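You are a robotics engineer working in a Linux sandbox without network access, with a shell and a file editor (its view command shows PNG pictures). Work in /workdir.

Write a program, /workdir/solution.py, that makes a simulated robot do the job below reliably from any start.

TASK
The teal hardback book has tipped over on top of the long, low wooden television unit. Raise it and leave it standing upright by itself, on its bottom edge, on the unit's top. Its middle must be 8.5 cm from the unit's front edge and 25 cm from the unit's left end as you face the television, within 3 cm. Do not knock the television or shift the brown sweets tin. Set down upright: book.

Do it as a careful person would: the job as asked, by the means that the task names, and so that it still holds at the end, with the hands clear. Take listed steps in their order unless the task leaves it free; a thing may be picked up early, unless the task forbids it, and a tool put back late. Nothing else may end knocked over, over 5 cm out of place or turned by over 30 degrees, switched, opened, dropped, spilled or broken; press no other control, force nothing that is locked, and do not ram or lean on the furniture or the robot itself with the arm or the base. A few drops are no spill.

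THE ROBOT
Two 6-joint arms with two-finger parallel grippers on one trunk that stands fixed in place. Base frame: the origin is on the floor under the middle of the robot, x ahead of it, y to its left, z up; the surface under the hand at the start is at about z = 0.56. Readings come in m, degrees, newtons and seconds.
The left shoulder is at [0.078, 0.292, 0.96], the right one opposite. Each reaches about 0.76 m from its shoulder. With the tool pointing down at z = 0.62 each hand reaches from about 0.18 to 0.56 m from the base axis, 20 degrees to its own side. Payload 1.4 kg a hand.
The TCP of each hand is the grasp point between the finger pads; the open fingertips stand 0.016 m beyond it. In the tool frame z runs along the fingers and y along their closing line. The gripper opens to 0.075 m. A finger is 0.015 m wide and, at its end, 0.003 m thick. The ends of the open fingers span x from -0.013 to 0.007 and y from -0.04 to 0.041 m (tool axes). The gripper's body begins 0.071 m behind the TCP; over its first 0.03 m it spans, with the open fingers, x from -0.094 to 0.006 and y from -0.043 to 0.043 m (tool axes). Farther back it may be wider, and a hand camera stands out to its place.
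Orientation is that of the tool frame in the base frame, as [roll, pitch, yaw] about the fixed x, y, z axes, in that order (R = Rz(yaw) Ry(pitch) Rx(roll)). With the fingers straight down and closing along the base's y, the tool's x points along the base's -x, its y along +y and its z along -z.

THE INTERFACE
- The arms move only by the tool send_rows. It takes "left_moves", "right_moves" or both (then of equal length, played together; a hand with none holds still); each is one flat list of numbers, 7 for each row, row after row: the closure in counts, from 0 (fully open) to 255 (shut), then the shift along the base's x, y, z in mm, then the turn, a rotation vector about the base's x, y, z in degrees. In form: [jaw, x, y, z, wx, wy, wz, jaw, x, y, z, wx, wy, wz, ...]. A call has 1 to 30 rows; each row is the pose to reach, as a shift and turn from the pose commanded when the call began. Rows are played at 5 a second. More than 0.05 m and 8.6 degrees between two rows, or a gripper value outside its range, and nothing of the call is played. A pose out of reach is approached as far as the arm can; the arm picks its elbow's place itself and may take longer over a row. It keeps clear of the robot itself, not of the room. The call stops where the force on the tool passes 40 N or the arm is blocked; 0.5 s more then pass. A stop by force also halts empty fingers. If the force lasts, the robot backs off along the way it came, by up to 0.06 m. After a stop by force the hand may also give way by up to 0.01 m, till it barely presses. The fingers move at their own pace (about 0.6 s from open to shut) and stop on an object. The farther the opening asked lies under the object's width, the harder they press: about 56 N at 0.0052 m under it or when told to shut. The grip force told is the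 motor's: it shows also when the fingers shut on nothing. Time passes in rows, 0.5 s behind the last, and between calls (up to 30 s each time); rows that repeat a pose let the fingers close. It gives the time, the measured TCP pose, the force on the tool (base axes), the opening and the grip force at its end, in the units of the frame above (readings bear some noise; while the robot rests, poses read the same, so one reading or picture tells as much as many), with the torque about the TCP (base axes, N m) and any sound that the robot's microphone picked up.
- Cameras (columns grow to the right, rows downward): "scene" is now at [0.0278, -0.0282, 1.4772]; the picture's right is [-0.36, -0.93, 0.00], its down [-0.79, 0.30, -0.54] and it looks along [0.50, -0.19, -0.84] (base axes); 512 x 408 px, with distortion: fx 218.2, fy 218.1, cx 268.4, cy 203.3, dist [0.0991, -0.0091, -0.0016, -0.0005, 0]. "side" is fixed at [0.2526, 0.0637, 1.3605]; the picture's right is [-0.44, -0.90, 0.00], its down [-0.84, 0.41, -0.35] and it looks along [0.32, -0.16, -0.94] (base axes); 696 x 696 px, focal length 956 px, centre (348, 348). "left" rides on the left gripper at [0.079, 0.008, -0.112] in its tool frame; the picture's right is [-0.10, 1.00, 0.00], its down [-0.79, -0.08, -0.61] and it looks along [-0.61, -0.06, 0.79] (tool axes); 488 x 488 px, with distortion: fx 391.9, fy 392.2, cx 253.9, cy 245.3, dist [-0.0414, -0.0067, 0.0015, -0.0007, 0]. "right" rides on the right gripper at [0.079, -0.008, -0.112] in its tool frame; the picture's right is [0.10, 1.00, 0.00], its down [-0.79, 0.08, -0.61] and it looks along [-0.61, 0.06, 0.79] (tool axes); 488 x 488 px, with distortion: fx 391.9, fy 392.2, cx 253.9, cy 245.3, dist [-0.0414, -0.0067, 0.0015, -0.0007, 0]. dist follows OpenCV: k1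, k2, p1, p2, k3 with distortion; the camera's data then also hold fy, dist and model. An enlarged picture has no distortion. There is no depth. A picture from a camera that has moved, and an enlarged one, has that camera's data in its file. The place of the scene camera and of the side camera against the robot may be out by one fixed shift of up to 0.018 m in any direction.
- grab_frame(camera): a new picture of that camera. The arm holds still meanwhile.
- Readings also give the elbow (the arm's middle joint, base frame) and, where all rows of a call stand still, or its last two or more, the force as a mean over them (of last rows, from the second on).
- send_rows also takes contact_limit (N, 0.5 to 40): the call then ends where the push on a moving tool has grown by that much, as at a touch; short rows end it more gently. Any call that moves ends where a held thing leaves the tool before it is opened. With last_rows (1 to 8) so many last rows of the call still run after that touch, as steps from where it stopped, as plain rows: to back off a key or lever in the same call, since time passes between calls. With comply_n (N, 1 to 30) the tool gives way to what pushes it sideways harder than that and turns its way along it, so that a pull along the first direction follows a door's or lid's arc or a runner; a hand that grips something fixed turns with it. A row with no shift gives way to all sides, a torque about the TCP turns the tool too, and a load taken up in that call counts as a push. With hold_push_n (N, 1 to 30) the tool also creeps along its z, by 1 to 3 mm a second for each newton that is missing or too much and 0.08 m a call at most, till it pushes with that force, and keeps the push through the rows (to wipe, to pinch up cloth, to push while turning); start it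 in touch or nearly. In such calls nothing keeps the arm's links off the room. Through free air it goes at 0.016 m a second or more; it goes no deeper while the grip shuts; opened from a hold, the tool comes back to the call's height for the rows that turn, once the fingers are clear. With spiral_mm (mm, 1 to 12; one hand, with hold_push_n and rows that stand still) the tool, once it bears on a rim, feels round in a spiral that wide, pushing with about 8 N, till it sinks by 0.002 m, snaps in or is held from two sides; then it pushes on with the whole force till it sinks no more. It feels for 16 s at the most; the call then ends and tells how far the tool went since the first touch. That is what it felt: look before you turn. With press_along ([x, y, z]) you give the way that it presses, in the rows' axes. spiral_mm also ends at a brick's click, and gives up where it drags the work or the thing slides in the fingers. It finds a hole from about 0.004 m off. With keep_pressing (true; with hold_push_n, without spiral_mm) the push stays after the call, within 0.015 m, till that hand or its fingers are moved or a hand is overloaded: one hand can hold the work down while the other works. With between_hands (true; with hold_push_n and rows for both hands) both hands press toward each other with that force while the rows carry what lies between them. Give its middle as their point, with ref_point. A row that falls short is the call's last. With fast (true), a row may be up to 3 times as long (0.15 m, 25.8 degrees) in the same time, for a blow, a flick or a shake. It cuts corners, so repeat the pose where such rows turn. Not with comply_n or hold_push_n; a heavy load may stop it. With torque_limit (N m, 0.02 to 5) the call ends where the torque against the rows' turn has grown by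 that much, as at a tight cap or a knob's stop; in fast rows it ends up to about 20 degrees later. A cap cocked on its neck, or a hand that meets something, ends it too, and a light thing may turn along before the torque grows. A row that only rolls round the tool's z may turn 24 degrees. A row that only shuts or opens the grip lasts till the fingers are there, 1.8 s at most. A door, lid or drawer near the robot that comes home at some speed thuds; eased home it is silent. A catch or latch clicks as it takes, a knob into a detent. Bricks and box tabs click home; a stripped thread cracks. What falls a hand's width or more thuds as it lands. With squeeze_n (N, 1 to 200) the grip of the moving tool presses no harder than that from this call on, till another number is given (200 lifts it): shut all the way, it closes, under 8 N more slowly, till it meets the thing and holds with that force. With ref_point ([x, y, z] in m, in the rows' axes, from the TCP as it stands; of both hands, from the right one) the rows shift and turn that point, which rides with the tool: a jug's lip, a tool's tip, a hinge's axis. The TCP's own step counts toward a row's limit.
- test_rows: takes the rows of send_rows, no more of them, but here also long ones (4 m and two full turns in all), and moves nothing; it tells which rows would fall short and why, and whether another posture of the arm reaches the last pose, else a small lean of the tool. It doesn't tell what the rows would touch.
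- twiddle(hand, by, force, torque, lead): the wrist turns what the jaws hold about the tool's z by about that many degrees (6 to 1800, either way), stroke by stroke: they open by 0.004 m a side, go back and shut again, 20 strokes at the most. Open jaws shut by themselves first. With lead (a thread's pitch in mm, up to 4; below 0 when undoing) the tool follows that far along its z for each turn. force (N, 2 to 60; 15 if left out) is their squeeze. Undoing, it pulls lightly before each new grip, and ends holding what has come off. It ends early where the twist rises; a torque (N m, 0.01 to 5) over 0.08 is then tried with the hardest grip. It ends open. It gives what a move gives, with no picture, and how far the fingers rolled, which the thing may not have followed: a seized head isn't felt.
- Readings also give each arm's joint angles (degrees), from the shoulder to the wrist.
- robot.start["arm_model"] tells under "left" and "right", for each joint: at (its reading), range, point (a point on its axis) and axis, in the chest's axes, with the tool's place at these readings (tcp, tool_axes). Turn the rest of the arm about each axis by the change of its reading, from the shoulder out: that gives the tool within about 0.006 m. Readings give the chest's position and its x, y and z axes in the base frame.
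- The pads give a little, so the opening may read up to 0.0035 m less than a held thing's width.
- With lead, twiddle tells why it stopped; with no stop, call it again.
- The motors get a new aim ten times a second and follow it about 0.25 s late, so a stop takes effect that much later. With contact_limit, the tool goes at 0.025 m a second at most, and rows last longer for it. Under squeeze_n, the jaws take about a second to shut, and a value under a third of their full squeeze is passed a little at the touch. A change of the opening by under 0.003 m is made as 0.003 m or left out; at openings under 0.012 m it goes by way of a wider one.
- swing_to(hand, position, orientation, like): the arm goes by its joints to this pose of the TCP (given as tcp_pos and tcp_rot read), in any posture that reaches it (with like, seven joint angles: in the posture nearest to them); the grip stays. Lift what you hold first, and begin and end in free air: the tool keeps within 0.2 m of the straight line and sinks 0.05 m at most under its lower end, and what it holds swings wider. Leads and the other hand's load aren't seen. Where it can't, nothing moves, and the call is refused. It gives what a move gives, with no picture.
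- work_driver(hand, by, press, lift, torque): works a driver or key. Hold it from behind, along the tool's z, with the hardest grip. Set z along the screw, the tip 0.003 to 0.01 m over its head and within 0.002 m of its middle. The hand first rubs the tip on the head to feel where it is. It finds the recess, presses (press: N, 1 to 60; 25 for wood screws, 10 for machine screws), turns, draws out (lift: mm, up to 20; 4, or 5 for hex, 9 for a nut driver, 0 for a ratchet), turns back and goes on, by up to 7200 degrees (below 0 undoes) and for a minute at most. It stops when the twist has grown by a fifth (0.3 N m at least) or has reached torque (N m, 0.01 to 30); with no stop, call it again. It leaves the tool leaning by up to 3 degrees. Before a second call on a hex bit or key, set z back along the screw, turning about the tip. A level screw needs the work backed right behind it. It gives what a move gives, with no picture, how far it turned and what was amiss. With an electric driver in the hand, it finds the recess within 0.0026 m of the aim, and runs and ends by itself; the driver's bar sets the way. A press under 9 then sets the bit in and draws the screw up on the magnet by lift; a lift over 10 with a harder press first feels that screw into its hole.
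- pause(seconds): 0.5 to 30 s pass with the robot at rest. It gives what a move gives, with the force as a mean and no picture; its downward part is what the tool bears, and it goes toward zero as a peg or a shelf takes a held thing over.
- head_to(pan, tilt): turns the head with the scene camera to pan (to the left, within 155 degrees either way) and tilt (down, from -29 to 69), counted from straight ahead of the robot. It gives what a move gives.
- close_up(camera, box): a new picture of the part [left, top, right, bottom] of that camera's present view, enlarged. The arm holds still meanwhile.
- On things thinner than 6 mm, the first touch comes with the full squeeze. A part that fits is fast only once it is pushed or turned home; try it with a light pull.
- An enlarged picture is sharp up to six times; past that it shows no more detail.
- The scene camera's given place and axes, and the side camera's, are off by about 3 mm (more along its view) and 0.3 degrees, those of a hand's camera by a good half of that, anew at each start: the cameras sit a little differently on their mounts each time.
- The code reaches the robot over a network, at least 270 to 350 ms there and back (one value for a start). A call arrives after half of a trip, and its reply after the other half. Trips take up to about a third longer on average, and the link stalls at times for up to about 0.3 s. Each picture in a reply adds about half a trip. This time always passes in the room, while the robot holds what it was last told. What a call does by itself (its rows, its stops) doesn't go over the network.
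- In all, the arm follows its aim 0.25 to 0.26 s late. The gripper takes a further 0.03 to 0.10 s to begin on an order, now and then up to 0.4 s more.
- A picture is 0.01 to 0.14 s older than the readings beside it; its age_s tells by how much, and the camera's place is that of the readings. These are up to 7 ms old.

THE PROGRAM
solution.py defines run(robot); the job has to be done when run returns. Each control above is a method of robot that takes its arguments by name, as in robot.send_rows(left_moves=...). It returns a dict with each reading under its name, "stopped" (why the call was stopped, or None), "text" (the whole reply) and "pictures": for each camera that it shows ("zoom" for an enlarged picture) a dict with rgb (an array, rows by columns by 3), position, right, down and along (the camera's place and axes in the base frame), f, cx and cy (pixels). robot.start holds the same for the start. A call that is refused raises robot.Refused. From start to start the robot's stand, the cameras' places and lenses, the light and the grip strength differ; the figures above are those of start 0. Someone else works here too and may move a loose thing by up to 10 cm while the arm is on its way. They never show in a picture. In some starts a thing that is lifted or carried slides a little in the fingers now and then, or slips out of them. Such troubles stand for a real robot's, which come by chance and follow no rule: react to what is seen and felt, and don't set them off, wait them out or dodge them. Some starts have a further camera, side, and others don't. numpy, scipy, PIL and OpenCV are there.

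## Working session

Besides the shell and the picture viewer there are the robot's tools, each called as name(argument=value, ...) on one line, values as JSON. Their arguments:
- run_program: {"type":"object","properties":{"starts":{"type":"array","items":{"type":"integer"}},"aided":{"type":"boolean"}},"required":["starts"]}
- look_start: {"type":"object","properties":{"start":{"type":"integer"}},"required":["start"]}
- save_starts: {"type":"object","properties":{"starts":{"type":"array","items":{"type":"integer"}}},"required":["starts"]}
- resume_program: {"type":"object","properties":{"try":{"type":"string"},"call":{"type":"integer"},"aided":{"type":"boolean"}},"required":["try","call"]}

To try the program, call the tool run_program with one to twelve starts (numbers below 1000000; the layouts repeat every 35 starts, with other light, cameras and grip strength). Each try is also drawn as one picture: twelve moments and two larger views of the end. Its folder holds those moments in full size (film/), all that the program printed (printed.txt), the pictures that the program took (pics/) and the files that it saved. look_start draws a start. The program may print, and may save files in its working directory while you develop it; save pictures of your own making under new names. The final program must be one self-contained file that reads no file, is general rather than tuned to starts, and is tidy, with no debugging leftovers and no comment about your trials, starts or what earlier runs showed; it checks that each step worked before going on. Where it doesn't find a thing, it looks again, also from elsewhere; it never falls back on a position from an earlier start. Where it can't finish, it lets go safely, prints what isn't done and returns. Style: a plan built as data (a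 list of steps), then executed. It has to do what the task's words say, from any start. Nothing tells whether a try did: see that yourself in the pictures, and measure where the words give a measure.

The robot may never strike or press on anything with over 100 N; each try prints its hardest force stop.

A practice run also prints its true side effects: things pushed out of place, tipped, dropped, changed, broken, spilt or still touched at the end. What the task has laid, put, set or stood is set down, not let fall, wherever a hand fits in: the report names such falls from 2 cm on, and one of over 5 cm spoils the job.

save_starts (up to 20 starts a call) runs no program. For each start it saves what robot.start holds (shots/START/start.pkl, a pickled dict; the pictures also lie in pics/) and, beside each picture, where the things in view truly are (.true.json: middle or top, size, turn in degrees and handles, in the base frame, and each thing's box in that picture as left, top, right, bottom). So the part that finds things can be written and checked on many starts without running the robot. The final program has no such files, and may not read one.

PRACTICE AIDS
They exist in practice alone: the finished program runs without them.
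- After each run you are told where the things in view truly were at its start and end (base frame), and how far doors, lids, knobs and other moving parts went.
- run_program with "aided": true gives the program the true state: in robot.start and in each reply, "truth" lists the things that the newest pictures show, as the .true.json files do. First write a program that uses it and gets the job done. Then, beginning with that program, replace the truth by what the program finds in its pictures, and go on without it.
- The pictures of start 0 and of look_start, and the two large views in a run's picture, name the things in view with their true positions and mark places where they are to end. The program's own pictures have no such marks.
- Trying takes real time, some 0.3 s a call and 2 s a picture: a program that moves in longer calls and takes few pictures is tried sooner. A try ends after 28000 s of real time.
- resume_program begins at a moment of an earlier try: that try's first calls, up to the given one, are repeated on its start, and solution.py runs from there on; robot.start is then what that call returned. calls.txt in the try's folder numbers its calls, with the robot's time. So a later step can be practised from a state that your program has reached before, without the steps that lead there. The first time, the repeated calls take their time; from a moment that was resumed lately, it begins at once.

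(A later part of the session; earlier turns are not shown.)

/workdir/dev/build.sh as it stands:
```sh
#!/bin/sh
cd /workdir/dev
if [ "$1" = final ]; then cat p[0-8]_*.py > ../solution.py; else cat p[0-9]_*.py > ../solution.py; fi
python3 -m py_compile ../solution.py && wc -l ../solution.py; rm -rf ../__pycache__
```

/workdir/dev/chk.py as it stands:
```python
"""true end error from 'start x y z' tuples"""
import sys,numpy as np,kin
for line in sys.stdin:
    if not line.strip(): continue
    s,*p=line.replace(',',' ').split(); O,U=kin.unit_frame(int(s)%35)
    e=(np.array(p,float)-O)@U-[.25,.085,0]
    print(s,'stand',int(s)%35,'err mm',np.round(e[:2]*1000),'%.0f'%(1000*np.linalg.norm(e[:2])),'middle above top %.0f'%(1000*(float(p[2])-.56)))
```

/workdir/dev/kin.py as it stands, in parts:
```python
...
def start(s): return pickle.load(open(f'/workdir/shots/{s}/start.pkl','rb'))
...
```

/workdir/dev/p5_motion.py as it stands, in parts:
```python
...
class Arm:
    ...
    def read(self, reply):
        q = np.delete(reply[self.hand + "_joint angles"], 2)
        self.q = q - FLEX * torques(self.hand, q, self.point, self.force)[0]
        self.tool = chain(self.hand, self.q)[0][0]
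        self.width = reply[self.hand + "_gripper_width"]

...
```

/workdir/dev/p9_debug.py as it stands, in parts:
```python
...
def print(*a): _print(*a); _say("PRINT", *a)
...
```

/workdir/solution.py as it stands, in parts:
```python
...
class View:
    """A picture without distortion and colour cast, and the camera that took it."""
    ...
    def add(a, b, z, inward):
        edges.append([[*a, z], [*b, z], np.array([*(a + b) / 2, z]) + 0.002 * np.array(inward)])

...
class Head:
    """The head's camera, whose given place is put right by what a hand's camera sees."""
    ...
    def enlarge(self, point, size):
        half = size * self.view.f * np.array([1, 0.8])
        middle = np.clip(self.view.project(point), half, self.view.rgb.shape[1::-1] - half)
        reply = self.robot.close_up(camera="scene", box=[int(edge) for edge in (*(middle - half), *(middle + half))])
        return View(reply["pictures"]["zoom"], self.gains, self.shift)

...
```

```bash
cd /workdir/dev && cat > t35.py <<'EOF'
import re, glob
import numpy as np
num=lambda s: np.array([float(x) for x in s.replace(',',' ').split()])
for f in sorted(glob.glob('/workdir/runs/0*/trace.txt')):
    t=open(f).read()
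    for part in t.split('* look at the book from close by')[1:]:
        g=re.search(r'grasp (\w)\w+ at\[([^\]]*)\] slant(\S+) way(\S+) skew\[([^\]]*)\] depth(\d+)',part)
        if not g or '* carry' not in part: continue
        a,b=part.split('* carry',1)
        h1=re.findall(r'held \[([^\]]*)\] \[([^\]]*)\]',a); h2=re.findall(r'held \[([^\]]*)\] \[([^\]]*)\]',b)
        at=num(g.group(2))
        slip=re.search(r'row (\d+) \(\w+ hand\): the held',b)
        fmt=lambda h:"d[%3.0f %3.0f] sw%3.0f"%(*(num(h[0])-at)[:2],num(h[1])[1])
        print(f.split('/')[-2].replace('_start',' ').ljust(9),g.group(1),"x%4.0f sl%4s way%3s dep%s skew%-16s"%(at[0],g.group(3),g.group(4),g.group(6),num(g.group(5))[[0,2]]),fmt(h1[0]) if h1 else '',fmt(h1[-1]) if h1 else '','->',('SLIP %s'%slip.group(1)) if slip else fmt(h2[0]) if h2 else '')
EOF
python3 t35.py | tail -130
```

```text
031 143   r x -60 sl -24 way  1 dep38 skew[-20.   5.]      d[  0  -4] sw  2 d[  2  -4] sw  2 -> d[  3   4] sw  2
031 145   l x -48 sl  12 way  1 dep33 skew[-15.  -0.]      d[  6   4] sw  2 d[  9   7] sw  2 -> d[  2   5] sw  2
031 152   l x -48 sl   6 way  1 dep33 skew[-20.   5.]      d[  6   5] sw  0 d[  9   8] sw  1 -> d[  2   4] sw  1
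031 152   l x -12 sl  60 way -1 dep25 skew[-10.   0.]      d[  2   1] sw -1 d[  3  -6] sw -0 -> d[  0  -7] sw -0
031 157   r x -60 sl -18 way  1 dep38 skew[-20.   5.]      d[  6   2] sw -2 d[ 10   1] sw -1 -> d[ 11  -5] sw  1
031 160   r x -60 sl -18 way  1 dep38 skew[-20.   5.]      d[  3  -3] sw  1 d[  6  -8] sw  1 -> d[ 11  -4] sw  4
031 161   l x -48 sl  12 way  1 dep33 skew[-10.   0.]      d[  6   4] sw -2 d[  9   7] sw -1 -> d[  9   2] sw  0
031 163   l x -48 sl  12 way  1 dep33 skew[-15.  -0.]      d[  8   2] sw  3 d[ 11   6] sw  3 -> d[  7   3] sw  0
031 168   l x -48 sl   6 way  1 dep33 skew[-10.  -0.]      d[  5   5] sw  2 d[  7   9] sw  2 -> d[  2   5] sw  3
031 168   r x -12 sl -54 way  1 dep37 skew[ 5. -0.]        d[  1   0] sw  0 d[  2  -4] sw  1 -> d[  6  -5] sw  1
031 169   l x -48 sl   6 way  1 dep33 skew[-15.   0.]      d[  5   1] sw  0 d[  7   2] sw  1 -> d[  0 -13] sw  2
031 170   r x -60 sl -18 way  1 dep38 skew[-20.   5.]      d[  6  -2] sw  3 d[ 10  -3] sw  4 -> d[  5  15] sw  3
031 172   l x -48 sl   6 way  1 dep33 skew[-15.   5.]      d[  8   1] sw  2 d[ 11   3] sw  2 -> d[  5   6] sw  1
031 173   l x -48 sl   6 way  1 dep33 skew[-10.  -0.]      d[  6   2] sw  1 d[ 14  12] sw  0 -> d[  4   0] sw  1
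032 180   l x -60 sl  30 way -1 dep38 skew[  0. -25.]      d[  5   7] sw -0 d[  7   9] sw -4 -> d[ -8   1] sw-25
032 198   l x -60 sl  24 way -1 dep32 skew[  0. -20.]      d[  3   4] sw  2 d[  5   4] sw  1 -> d[  6   4] sw-17
032 203   l x -60 sl  30 way -1 dep32 skew[  0. -20.]      d[  3   7] sw  2 d[  5  10] sw  2 -> d[  5  10] sw  2
032 203   l x -60 sl  36 way -1 dep25 skew[ -0. -10.]      d[  2   9] sw  9 d[  6  13] sw  9 -> d[  6  13] sw  9
032 203   l x -24 sl  42 way -1 dep25 skew[ 15. -15.]      d[  2  10] sw  3 d[ -0  14] sw  4 -> d[ -8  -7] sw  4
032 215   l x -60 sl  30 way -1 dep38 skew[  0. -20.]      d[  6   9] sw  2 d[  8  11] sw  0 -> d[ -7   5] sw-12
032 238   l x -60 sl  30 way -1 dep38 skew[  0. -20.]      d[  6  10] sw  3 d[  9  11] sw  0 -> SLIP 27
032 238   l x -24 sl  60 way -1 dep31 skew[ 10. -10.]      d[  3   8] sw  1 d[  1  17] sw  3 -> d[ -7  10] sw -2
033 175   l x -36 sl  24 way  1 dep27 skew[-10.  -0.]      d[  4   4] sw  1 d[  7   6] sw  1 -> d[  3  -1] sw  6
033 180   l x -48 sl  18 way  1 dep27 skew[-15.   5.]      d[  4   5] sw  2 d[  8   8] sw  2 -> d[ -0   4] sw  1
033 198   l x -48 sl   6 way  1 dep33 skew[-15.   0.]      d[  6   2] sw  2 d[  9   2] sw  2 -> d[  4 -12] sw  3
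033 203   l x -24 sl  36 way -1 dep25 skew[ 5. -5.]        d[  0   3] sw -2 d[  2   5] sw -2 -> d[ -2 -10] sw -3
033 215   l x -48 sl  18 way  1 dep27 skew[-15.   5.]      d[  6   6] sw  1 d[ 10  10] sw  2 -> d[ -1   3] sw -0
033 238   l x -48 sl  18 way  1 dep27 skew[-10.   5.]      d[  4   4] sw  2 d[  8   8] sw -1 -> d[  4   5] sw  3
033 273   l x -48 sl  24 way  1 dep27 skew[-15.   5.]      d[  8   2] sw  2 d[ 12   6] sw  2 -> d[  6  -4] sw  3
033 308   l x -36 sl  36 way -1 dep25 skew[ 5. -5.]        d[  1   3] sw -4 d[  4   6] sw -4 -> d[ -3 -10] sw -4
034 175   l x -24 sl  24 way -1 dep26 skew[  5. -10.]      d[ -1   3] sw -2 d[  1   4] sw -6 -> d[ -0  -2] sw-20
034 180   l x -36 sl  30 way -1 dep25 skew[  5. -15.]      d[ -4   1] sw -4 d[ -3   2] sw -6 -> d[-14  -4] sw -9
034 198   l x -60 sl  24 way -1 dep38 skew[  0. -15.]      d[ -1   2] sw  1 d[  2   4] sw -2 -> d[ -2   6] sw -7
034 215   l x -60 sl  30 way -1 dep38 skew[  0. -20.]      d[  8  10] sw  2 d[  9  11] sw  0 -> d[ -8   8] sw -1
034 238   l x -60 sl  30 way -1 dep38 skew[  0. -20.]      d[  7   9] sw  2 d[  8  10] sw -1 -> d[  6   2] sw-11
034 273   l x -60 sl  30 way -1 dep38 skew[  0. -20.]      d[  2   6] sw  1 d[  4   8] sw -0 -> d[  2  -4] sw -7
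041 1000  r x -60 sl -18 way  1 dep38 skew[-20.   5.]      d[  4  -1] sw  0 d[  6  -4] sw  1 -> d[  9  -5] sw  3
041 1007  l x  24 sl   6 way  1 dep27 skew[-15.   0.]      d[ -2  -4] sw  0 d[  0  -3] sw  0 -> d[  5 -10] sw  0
041 1080  r x  12 sl -36 way  1 dep31 skew[-15.   5.]      d[ -1  -5] sw  8 d[ -2  -2] sw 10 -> d[ -7  18] sw  5
041 2159  l x -60 sl  36 way  1 dep40 skew[-15.  10.]      d[  2   2] sw  1 d[  6   3] sw  0 -> d[  3  -2] sw  1
041 2225  r x  12 sl -36 way  1 dep31 skew[-15.  -0.]      d[ -1  -9] sw  2 d[  5  -0] sw  3 -> d[ 10 -14] sw  6
042 1007  l x  24 sl   6 way  1 dep27 skew[-15.   0.]      d[  1  -2] sw  1 d[  4   1] sw  1 -> d[  8  -5] sw  1
043 1007  l x  36 sl   6 way  1 dep27 skew[-15.   0.]      d[  0  -1] sw  0 d[  3   2] sw  0 -> d[  6  -6] sw  0
045 1007  l x  -0 sl   6 way  1 dep33 skew[-10.   5.]      d[  0   0] sw  1 d[  4   1] sw  1 -> d[  6  -7] sw  1
046 1007  l x -48 sl  24 way  1 dep27 skew[-10.  -5.]      d[  7   5] sw  2 d[ 10   6] sw  2 -> d[  4  -6] sw  2
046 108   r x -60 sl -18 way  1 dep38 skew[-20.  10.]      d[  4   3] sw  0 d[  7   6] sw  0 -> d[  9  11] sw  1
046 133   l x -48 sl  18 way  1 dep27 skew[-10.  -0.]      d[  6   3] sw  2 d[ 10   7] sw  2 -> SLIP 8
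046 133   l x -48 sl  18 way  1 dep27 skew[-15.   5.]      d[  8   7] sw  1 d[ 12  10] sw  2 -> SLIP 9
046 133   l x -48 sl  12 way  1 dep27 skew[-25.   5.]      d[  4  11] sw  2 d[ 11  15] sw  2 -> d[ -1   7] sw  4
046 175   l x -48 sl  24 way  1 dep27 skew[-5. -0.]        d[  4   5] sw  1 d[  8   7] sw  1 -> d[  2  -1] sw  2
046 180   l x -48 sl  18 way  1 dep27 skew[-15.  -0.]      d[  4   3] sw  3 d[  8   5] sw  3 -> d[ -2   4] sw  1
046 203   l x -48 sl  24 way  1 dep27 skew[-15.   5.]      d[  4   2] sw  2 d[  8   7] sw  2 -> d[  2  -4] sw  4
046 2340  r x -60 sl -18 way  1 dep38 skew[-20.   5.]      d[  8  -4] sw  3 d[ 12  -5] sw  4 -> d[  9   8] sw -0
046 308   l x -60 sl  30 way -1 dep38 skew[  0. -20.]      d[  5   7] sw  2 d[  8  10] sw -0 -> d[  0   1] sw -6
```

```bash
cd /workdir/dev && cat p[0-6]_*.py > ../solution.py; cat >> ../solution.py <<'EOF'

def run(robot):
    from PIL import Image
    print(robot.start["text"][:600])
    r = robot.pause(seconds=1)
    print(r["left_grip_force"], r["left_gripper_width"])
    a = robot.grab_frame(camera="left")["pictures"]["left"]["rgb"]
    head = Head(robot)
    head.gains = np.ones(3)
    p = robot.grab_frame(camera="scene")["pictures"]["scene"]
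    head.view = View(p, head.gains)
    v = head.enlarge(np.array(r["left_tcp_pos"]), 0.16)
    Image.fromarray(np.clip(v.rgb * 1.8, 0, 255).astype(np.uint8)).save("zoom.png")
    Image.fromarray(np.clip(a * 1.6, 0, 255).astype(np.uint8)).save("hand.png")
EOF
```

```text
(no output)
```

resume_program(try="046_start133", call=31, aided=true)

```text
start 133: the program ran to its end; ended at 95 s after 4 calls; force stops 0; side effects: books book5 is still touched; picture: runs/047_start133/film.png
truly, at the start (base frame, m): book middle [0.627, -0.08, 0.6], turned 39.0 degrees; television middle [0.247, -0.54, 0.8], turned -140.0 degrees; television cord middle [0.568, -0.467, 0.592]; television plug middle [0.722, -0.407, 0.78], turned -140.0 degrees; sweets tin middle [0.721, -0.061, 0.577], turned 130.0 degrees
truly, at the end (base frame, m): book middle [0.626, -0.087, 0.644], turned 69.0 degrees; television rack top top [0.627, -0.057, 0.56], turned -140.0 degrees; sweets tin middle [0.721, -0.061, 0.577], turned 130.0 degrees; toy cupboard left door middle [0.581, 0.038, 0.332], turned to 0.0 degrees (shut 0.0, open 100.0); toy cupboard right door middle [0.388, -0.121, 0.332], turned to 0.0 degrees (shut 0.0, open 100.0); television plug middle [0.722, -0.407, 0.78], turned -140.0 degrees
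truly, parts that move: toy cupboard left door turns from 0 (shut) to 100 (open) degrees: 0 at the start, 0 to 0 on the way, 0 at the end; toy cupboard right door turns from 0 (shut) to 100 (open) degrees: 0 at the start, 0 to 0 on the way, 0 at the end
4.99 times; it has an f, cx and cy of its own
49.1 0.0319
```

```bash
cd /workdir/runs/047_start133 && python3 -c "
from PIL import Image
a=Image.open('zoom.png');b=Image.open('hand.png');print(a.size,b.size)
a=a.resize((a.width*3//2,a.height*3//2));b=b.resize((612,612))
c=Image.new('RGB',(a.width+b.width,max(a.height,b.height)));c.paste(a,(0,0));c.paste(b,(a.width,0));c.save('/tmp/both133.png')"; cd /workdir/dev; ./build.sh
```

```text
(512, 410) (488, 488)
1554 ../solution.py
```

View /tmp/both133.png

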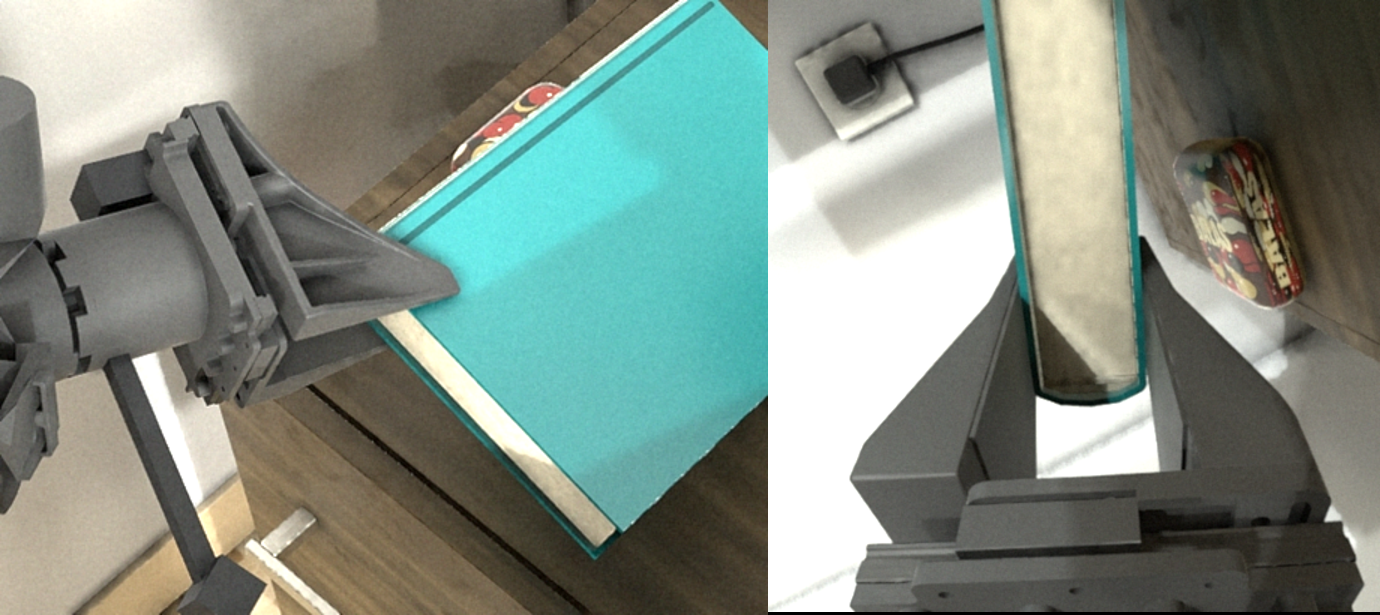

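```bash
cd /workdir/dev && ./build.sh final && awk 'length>120' ../solution.py; python3 -m pyflakes ../solution.py 2>&1 | head; python3 - <<'EOF'
import ast,re
src=open('/workdir/solution.py').read(); t=ast.parse(src)
names=set()
for n in ast.walk(t):
    if isinstance(n,(ast.FunctionDef,ast.ClassDef)): names.add(n.name)
    if isinstance(n,ast.Name) and isinstance(n.ctx,ast.Store): names.add(n.id)
    if isinstance(n,ast.Attribute) and isinstance(n.ctx,ast.Store): names.add(n.attr)
print([n for n in names if len(re.findall(r'\b'+n+r'\b',src))<2])
print([l for l in src.split('\n') if re.search(r'open\(|pickle|truth|debug|trial|start \d|\brun \d',l)])
EOF
tail -5 ../solution.py; python3 -c "
for s in range(3000,3040): print(s,s%35,end=' | ')"
```

```text
1479 ../solution.py
python3.13: No module named pyflakes
[]
[]
            if tries_left:
                execute(job, job.choose_plan())
    except (*FAULTS, robot.Refused) as trouble:
        print(f"Could not go on: {trouble}.")
    print("Not done: the book is not known to stand upright at its place.")
3000 25 | 3001 26 | 3002 27 | 3003 28 | 3004 29 | 3005 30 | 3006 31 | 3007 32 | 3008 33 | 3009 34 | 3010 0 | 3011 1 | 3012 2 | 3013 3 | 3014 4 | 3015 5 | 3016 6 | 3017 7 | 3018 8 | 3019 9 | 3020 10 | 3021 11 | 3022 12 | 3023 13 | 3024 14 | 3025 15 | 3026 16 | 3027 17 | 3028 18 | 3029 19 | 3030 20 | 3031 21 | 3032 22 | 3033 23 | 3034 24 | 3035 25 | 3036 26 | 3037 27 | 3038 28 | 3039 29 | 
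```

run_program(starts=[3001,3003,3005,3008,3010,3013,3015,3018,3022,3027,3030,3034])

```text
start 3001: the program ran to its end; ended at 336 s after 121 calls; force stops 0; side effects: none; picture: runs/048_start3001/film.png
truly, at the start (base frame, m): book middle [0.622, -0.011, 0.6], turned 39.0 degrees; television middle [0.24, -0.469, 0.8], turned -141.0 degrees; television cord middle [0.561, -0.398, 0.592]; television plug middle [0.715, -0.339, 0.78], turned -141.0 degrees; sweets tin middle [0.716, 0.008, 0.577], turned 129.0 degrees; toy cupboard right door middle [0.383, -0.051, 0.332], turned to 0.0 degrees (shut 0.0, open 100.0)
truly, at the end (base frame, m): book middle [0.53, -0.05, 0.677], turned -21.0 degrees
truly, parts that move: toy cupboard right door turns from 0 (shut) to 100 (open) degrees: 0 at the start, 0 to 0 on the way, 0 at the end; toy cupboard left door turns from 0 (shut) to 100 (open) degrees: 0 at the start, 0 to 0 on the way, 0 at the end
Could not look at the book from close by: the book is no longer where it was.
The book stands upright, 1.5 cm from its place.

start 3003: the program ran to its end; ended at 140 s after 52 calls; force stops 0; side effects: none; picture: runs/048_start3003/film.png
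truly, at the start (base frame, m): book middle [0.627, -0.08, 0.6], turned 39.0 degrees; television middle [0.247, -0.54, 0.8], turned -140.0 degrees; television cord middle [0.568, -0.467, 0.592]; television plug middle [0.722, -0.407, 0.78], turned -140.0 degrees
truly, at the end (base frame, m): book middle [0.543, -0.116, 0.677], turned 169.0 degrees; television rack top top [0.627, -0.057, 0.56], turned -140.0 degrees
truly, parts that move: toy cupboard left door turns from 0 (shut) to 100 (open) degrees: 0 at the start, 0 to 0 on the way, 0 at the end; toy cupboard right door turns from 0 (shut) to 100 (open) degrees: 0 at the start, 0 to 0 on the way, 0 at the end
The book stands upright, 0.9 cm from its place.

start 3005: the program ran to its end; ended at 152 s after 54 calls; force stops 0; side effects: none; picture: runs/048_start3005/film.png
truly, at the start (base frame, m): book middle [0.5, -0.404, 0.6], turned 5.0 degrees; television plug middle [0.392, -0.728, 0.78], turned -175.0 degrees; television middle [-0.074, -0.568, 0.8], turned -175.0 degrees; television cord middle [0.231, -0.69, 0.592]
truly, at the end (base frame, m): book middle [0.417, -0.392, 0.677], turned 125.0 degrees
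truly, parts that move: toy cupboard left door turns from 0 (shut) to 100 (open) degrees: 0 at the start, 0 to 0 on the way, 0 at the end; toy cupboard right door turns from 0 (shut) to 100 (open) degrees: 0 at the start, 0 to 0 on the way, 0 at the end
The book stands upright, 0.3 cm from its place.

start 3008: the program ran to its end; ended at 140 s after 52 calls; force stops 0; side effects: none; picture: runs/048_start3008/film.png
truly, at the start (base frame, m): book middle [0.659, -0.017, 0.6], turned 40.0 degrees; television middle [0.284, -0.482, 0.8], turned -140.0 degrees; television cord middle [0.603, -0.406, 0.592]; television plug middle [0.757, -0.344, 0.78], turned -140.0 degrees
truly, at the end (base frame, m): book middle [0.569, -0.06, 0.677], turned 170.0 degrees; television rack top top [0.658, 0.005, 0.56], turned -140.0 degrees
truly, parts that move: toy cupboard left door turns from 0 (shut) to 100 (open) degrees: 0 at the start, 0 to 0 on the way, 0 at the end; toy cupboard right door turns from 0 (shut) to 100 (open) degrees: 0 at the start, 0 to 0 on the way, 0 at the end
The book stands upright, 1.2 cm from its place.

start 3010: the program ran to its end; ended at 133 s after 52 calls; force stops 0; side effects: none; picture: runs/048_start3010/film.png
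truly, at the start (base frame, m): book middle [0.597, -0.013, 0.6], turned 39.0 degrees; television middle [0.217, -0.473, 0.8], turned -140.0 degrees; television cord middle [0.537, -0.4, 0.592]; television plug middle [0.691, -0.34, 0.78], turned -140.0 degrees; sweets tin middle [0.69, 0.007, 0.577], turned 130.0 degrees; toy cupboard right door middle [0.358, -0.054, 0.332], turned to 0.0 degrees (shut 0.0, open 100.0)
truly, at the end (base frame, m): book middle [0.514, -0.048, 0.677], turned 171.0 degrees; television rack top top [0.597, 0.01, 0.56], turned -140.0 degrees
truly, parts that move: toy cupboard right door turns from 0 (shut) to 100 (open) degrees: 0 at the start, 0 to 0 on the way, 0 at the end; toy cupboard left door turns from 0 (shut) to 100 (open) degrees: 0 at the start, 0 to 0 on the way, 0 at the end
The book stands upright, 0.9 cm from its place.

start 3013: the program ran to its end; ended at 189 s after 71 calls; force stops 0; side effects: none; picture: runs/048_start3013/film.png
truly, at the start (base frame, m): book middle [0.439, -0.394, 0.6], turned 0.0 degrees; television plug middle [0.302, -0.706, 0.78], turned 180.0 degrees; sweets tin middle [0.523, -0.439, 0.577], turned 90.0 degrees; television cord middle [0.145, -0.654, 0.592]; television middle [-0.148, -0.506, 0.8], turned 180.0 degrees
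truly, at the end (base frame, m): book middle [0.347, -0.377, 0.677], turned 120.0 degrees
truly, parts that move: table lamp switch slides from 0 (shut) to 2 (open) mm: -0 at the start, -0 to -0 on the way, -0 at the end; toy cupboard left door turns from 0 (shut) to 100 (open) degrees: 0 at the start, 0 to 0 on the way, 0 at the end; toy cupboard right door turns from 0 (shut) to 100 (open) degrees: 0 at the start, 0 to 0 on the way, 0 at the end
Could not look at the book from close by: the book is no longer where it was.
The book stands upright, 0.6 cm from its place.

start 3015: the program ran to its end; ended at 143 s after 53 calls; force stops 0; side effects: none; picture: runs/048_start3015/film.png
truly, at the start (base frame, m): book middle [0.643, -0.033, 0.6], turned 43.0 degrees; television middle [0.289, -0.513, 0.8], turned -137.0 degrees; television cord middle [0.605, -0.423, 0.592]; sweets tin middle [0.735, -0.008, 0.577], turned 133.0 degrees
truly, at the end (base frame, m): book middle [0.569, -0.079, 0.677], turned -157.0 degrees; television rack top top [0.641, -0.01, 0.56], turned -137.0 degrees
truly, parts that move: toy cupboard left door turns from 0 (shut) to 100 (open) degrees: 0 at the start, 0 to 0 on the way, 0 at the end; toy cupboard right door turns from 0 (shut) to 100 (open) degrees: 0 at the start, 0 to 0 on the way, 0 at the end
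The book stands upright, 0.2 cm from its place.

start 3018: the program ran to its end; ended at 137 s after 52 calls; force stops 0; side effects: none; picture: runs/048_start3018/film.png
truly, at the start (base frame, m): book middle [0.643, 0.011, 0.6], turned 42.0 degrees; television middle [0.285, -0.466, 0.8], turned -138.0 degrees; television cord middle [0.601, -0.379, 0.592]; television plug middle [0.752, -0.312, 0.78], turned -138.0 degrees
truly, at the end (base frame, m): book middle [0.564, -0.03, 0.677], turned 163.0 degrees; television rack top top [0.641, 0.034, 0.56], turned -138.0 degrees
truly, parts that move: toy cupboard left door turns from 0 (shut) to 100 (open) degrees: 0 at the start, 0 to 0 on the way, 0 at the end; toy cupboard right door turns from 0 (shut) to 100 (open) degrees: 0 at the start, 0 to 0 on the way, 0 at the end
The book stands upright, 0.5 cm from its place.

start 3022: the program ran to its end; ended at 158 s after 61 calls; force stops 0; side effects: none; picture: runs/048_start3022/film.png
truly, at the start (base frame, m): book middle [0.652, -0.041, 0.6], turned 38.0 degrees; television middle [0.261, -0.492, 0.8], turned -142.0 degrees; television cord middle [0.583, -0.427, 0.592]; television plug middle [0.739, -0.371, 0.78], turned -142.0 degrees
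truly, at the end (base frame, m): book middle [0.569, -0.076, 0.677], turned 169.0 degrees
truly, parts that move: toy cupboard left door turns from 0 (shut) to 100 (open) degrees: 0 at the start, 0 to 0 on the way, 0 at the end; toy cupboard right door turns from 0 (shut) to 100 (open) degrees: 0 at the start, 0 to 0 on the way, 0 at the end
The book stands upright, 0.7 cm from its place.

start 3027: the program ran to its end; ended at 151 s after 58 calls; force stops 0; side effects: none; picture: runs/048_start3027/film.png
truly, at the start (base frame, m): book middle [0.514, -0.392, 0.6], turned 6.0 degrees; sweets tin middle [0.603, -0.427, 0.577], turned 97.0 degrees; television plug middle [0.416, -0.719, 0.78], turned -173.0 degrees; television cord middle [0.254, -0.686, 0.592]
truly, at the end (base frame, m): book middle [0.428, -0.388, 0.677], turned 117.0 degrees
truly, parts that move: toy cupboard left door turns from 0 (shut) to 100 (open) degrees: 0 at the start, 0 to 0 on the way, 0 at the end; toy cupboard right door turns from 0 (shut) to 100 (open) degrees: 0 at the start, 0 to 0 on the way, 0 at the end
The book stands upright, 0.2 cm from its place.

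start 3030: the program ran to its end; ended at 157 s after 62 calls; force stops 0; side effects: none; picture: runs/048_start3030/film.png
truly, at the start (base frame, m): book middle [0.496, -0.419, 0.6], turned 4.0 degrees; sweets tin middle [0.583, -0.458, 0.577], turned 94.0 degrees; television cord middle [0.221, -0.699, 0.592]; television middle [-0.082, -0.57, 0.8], turned -176.0 degrees
truly, at the end (base frame, m): book middle [0.413, -0.406, 0.677], turned 114.0 degrees
truly, parts that move: toy cupboard left door turns from 0 (shut) to 100 (open) degrees: 0 at the start, 0 to 0 on the way, 0 at the end; toy cupboard right door turns from 0 (shut) to 100 (open) degrees: 0 at the start, 0 to 0 on the way, 0 at the end
The book stands upright, 0.5 cm from its place.

start 3034: the program ran to its end; ended at 150 s after 53 calls; force stops 0; side effects: none; picture: runs/048_start3034/film.png
truly, at the start (base frame, m): book middle [0.416, 0.481, 0.6], turned 95.0 degrees; television middle [0.577, -0.093, 0.8], turned -85.0 degrees; sweets tin middle [0.453, 0.569, 0.577], turned -175.0 degrees
truly, at the end (base frame, m): book middle [0.403, 0.394, 0.677], turned -155.0 degrees; television rack top top [0.397, 0.494, 0.56], turned -85.0 degrees
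truly, parts that move: toy cupboard left door turns from 0 (shut) to 100 (open) degrees: 0 at the start, 0 to 0 on the way, 0 at the end; toy cupboard right door turns from 0 (shut) to 100 (open) degrees: 0 at the start, 0 to 0 on the way, 0 at the end
The book stands upright, 0.3 cm from its place.
```

```bash
cd /workdir/dev && cp ../solution.py final_048.py && python3 chk.py <<'EOF'
3001 0.53, -0.05, 0.677
3003 0.543, -0.116, 0.677
3005 0.417, -0.392, 0.677
3008 0.569, -0.06, 0.677
3010 0.514, -0.048, 0.677
3013 0.347, -0.377, 0.677
3015 0.569, -0.079, 0.677
3018 0.564, -0.03, 0.677
3022 0.569, -0.076, 0.677
3027 0.428, -0.388, 0.677
3030 0.413, -0.406, 0.677
3034 0.403, 0.394, 0.677
EOF
ls ../runs/048_start3001/pics | head -80
```

```text
3001 stand 26 err mm [ 10. -12.] 16 middle above top 117
3003 stand 28 err mm [ 2. -9.] 10 middle above top 117
3005 stand 30 err mm [-4. -4.] 6 middle above top 117
3008 stand 33 err mm [ 10. -10.] 14 middle above top 117
3010 stand 0 err mm [  0. -10.] 10 middle above top 117
3013 stand 3 err mm [ 6. -2.] 6 middle above top 117
3015 stand 5 err mm [-1. -1.] 2 middle above top 117
3018 stand 8 err mm [-0. -7.] 7 middle above top 117
3022 stand 12 err mm [ 1. -8.] 8 middle above top 117
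3027 stand 17 err mm [-1.  2.] 3 middle above top 117
3030 stand 20 err mm [-4. -3.] 5 middle above top 117
3034 stand 24 err mm [-1. -5.] 5 middle above top 117
000_left.json
000_left.png
000_right.json
000_right.png
000_scene.json
000_scene.png
000_side.json
000_side.png
008_scene.json
008_scene.png
010_scene.json
010_scene.png
011_zoom.json
011_zoom.png
012_zoom.json
012_zoom.png
017_zoom.json
017_zoom.png
026_scene.json
026_scene.png
028_scene.json
028_scene.png
029_zoom.json
029_zoom.png
030_zoom.json
030_zoom.png
034_zoom.json
034_zoom.png
035_right.json
035_right.png
040_zoom.json
040_zoom.png
048_zoom.json
048_zoom.png
050_zoom.json
050_zoom.png
061_scene.json
061_scene.png
063_scene.json
063_scene.png
064_zoom.json
064_zoom.png
065_zoom.json
065_zoom.png
069_zoom.json
069_zoom.png
070_right.json
070_right.png
074_zoom.json
074_zoom.png
081_zoom.json
081_zoom.png
083_zoom.json
083_zoom.png
093_scene.json
093_scene.png
095_scene.json
095_scene.png
096_zoom.json
096_zoom.png
097_zoom.json
097_zoom.png
101_zoom.json
101_zoom.png
102_left.json
102_left.png
104_left.json
104_left.png
107_zoom.json
107_zoom.png
115_zoom.json
115_zoom.png
118_zoom.json
118_zoom.png
123_zoom.json
123_zoom.png
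126_zoom.json
126_zoom.png
129_zoom.json
129_zoom.png
```

View /workdir/runs/048_start3001/film.png

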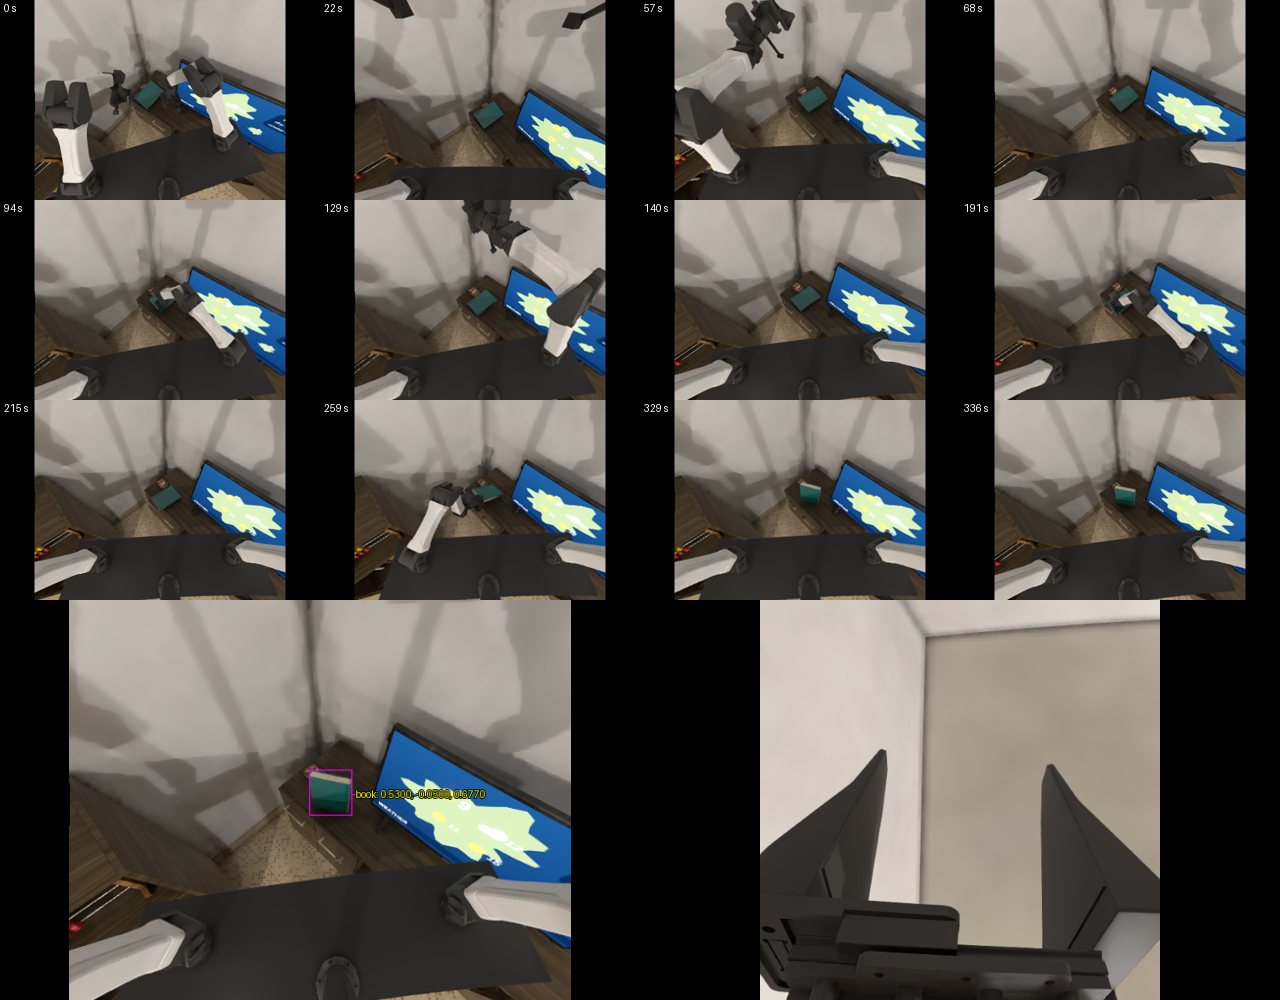

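```bash
cd /workdir/dev && cat > ends.py <<'EOF'
import glob,sys
from PIL import Image, ImageDraw, ImageOps
ds=sorted(glob.glob(f'/workdir/runs/{sys.argv[1]}_*'))
W,H=384,380
S=Image.new('RGB',(W*4,H*((len(ds)+3)//4)))
for i,d in enumerate(ds):
    f=sorted(glob.glob(d+'/pics/*_zoom.png'))[-2]
    a=Image.open(f).convert('RGB'); w,h=a.size
    a=ImageOps.autocontrast(a.crop((w//2-170,h//2-190,w//2+170,h//2+150)),cutoff=1,preserve_tone=True).resize((W,H))
    ImageDraw.Draw(a).text((4,4),d.split('start')[1],fill=(255,255,0)); S.paste(a,(i%4*W,i//4*H))
S.save(f'/tmp/ends_{sys.argv[1]}.png')
EOF
python3 ends.py 048
```

```text
(no output)
```

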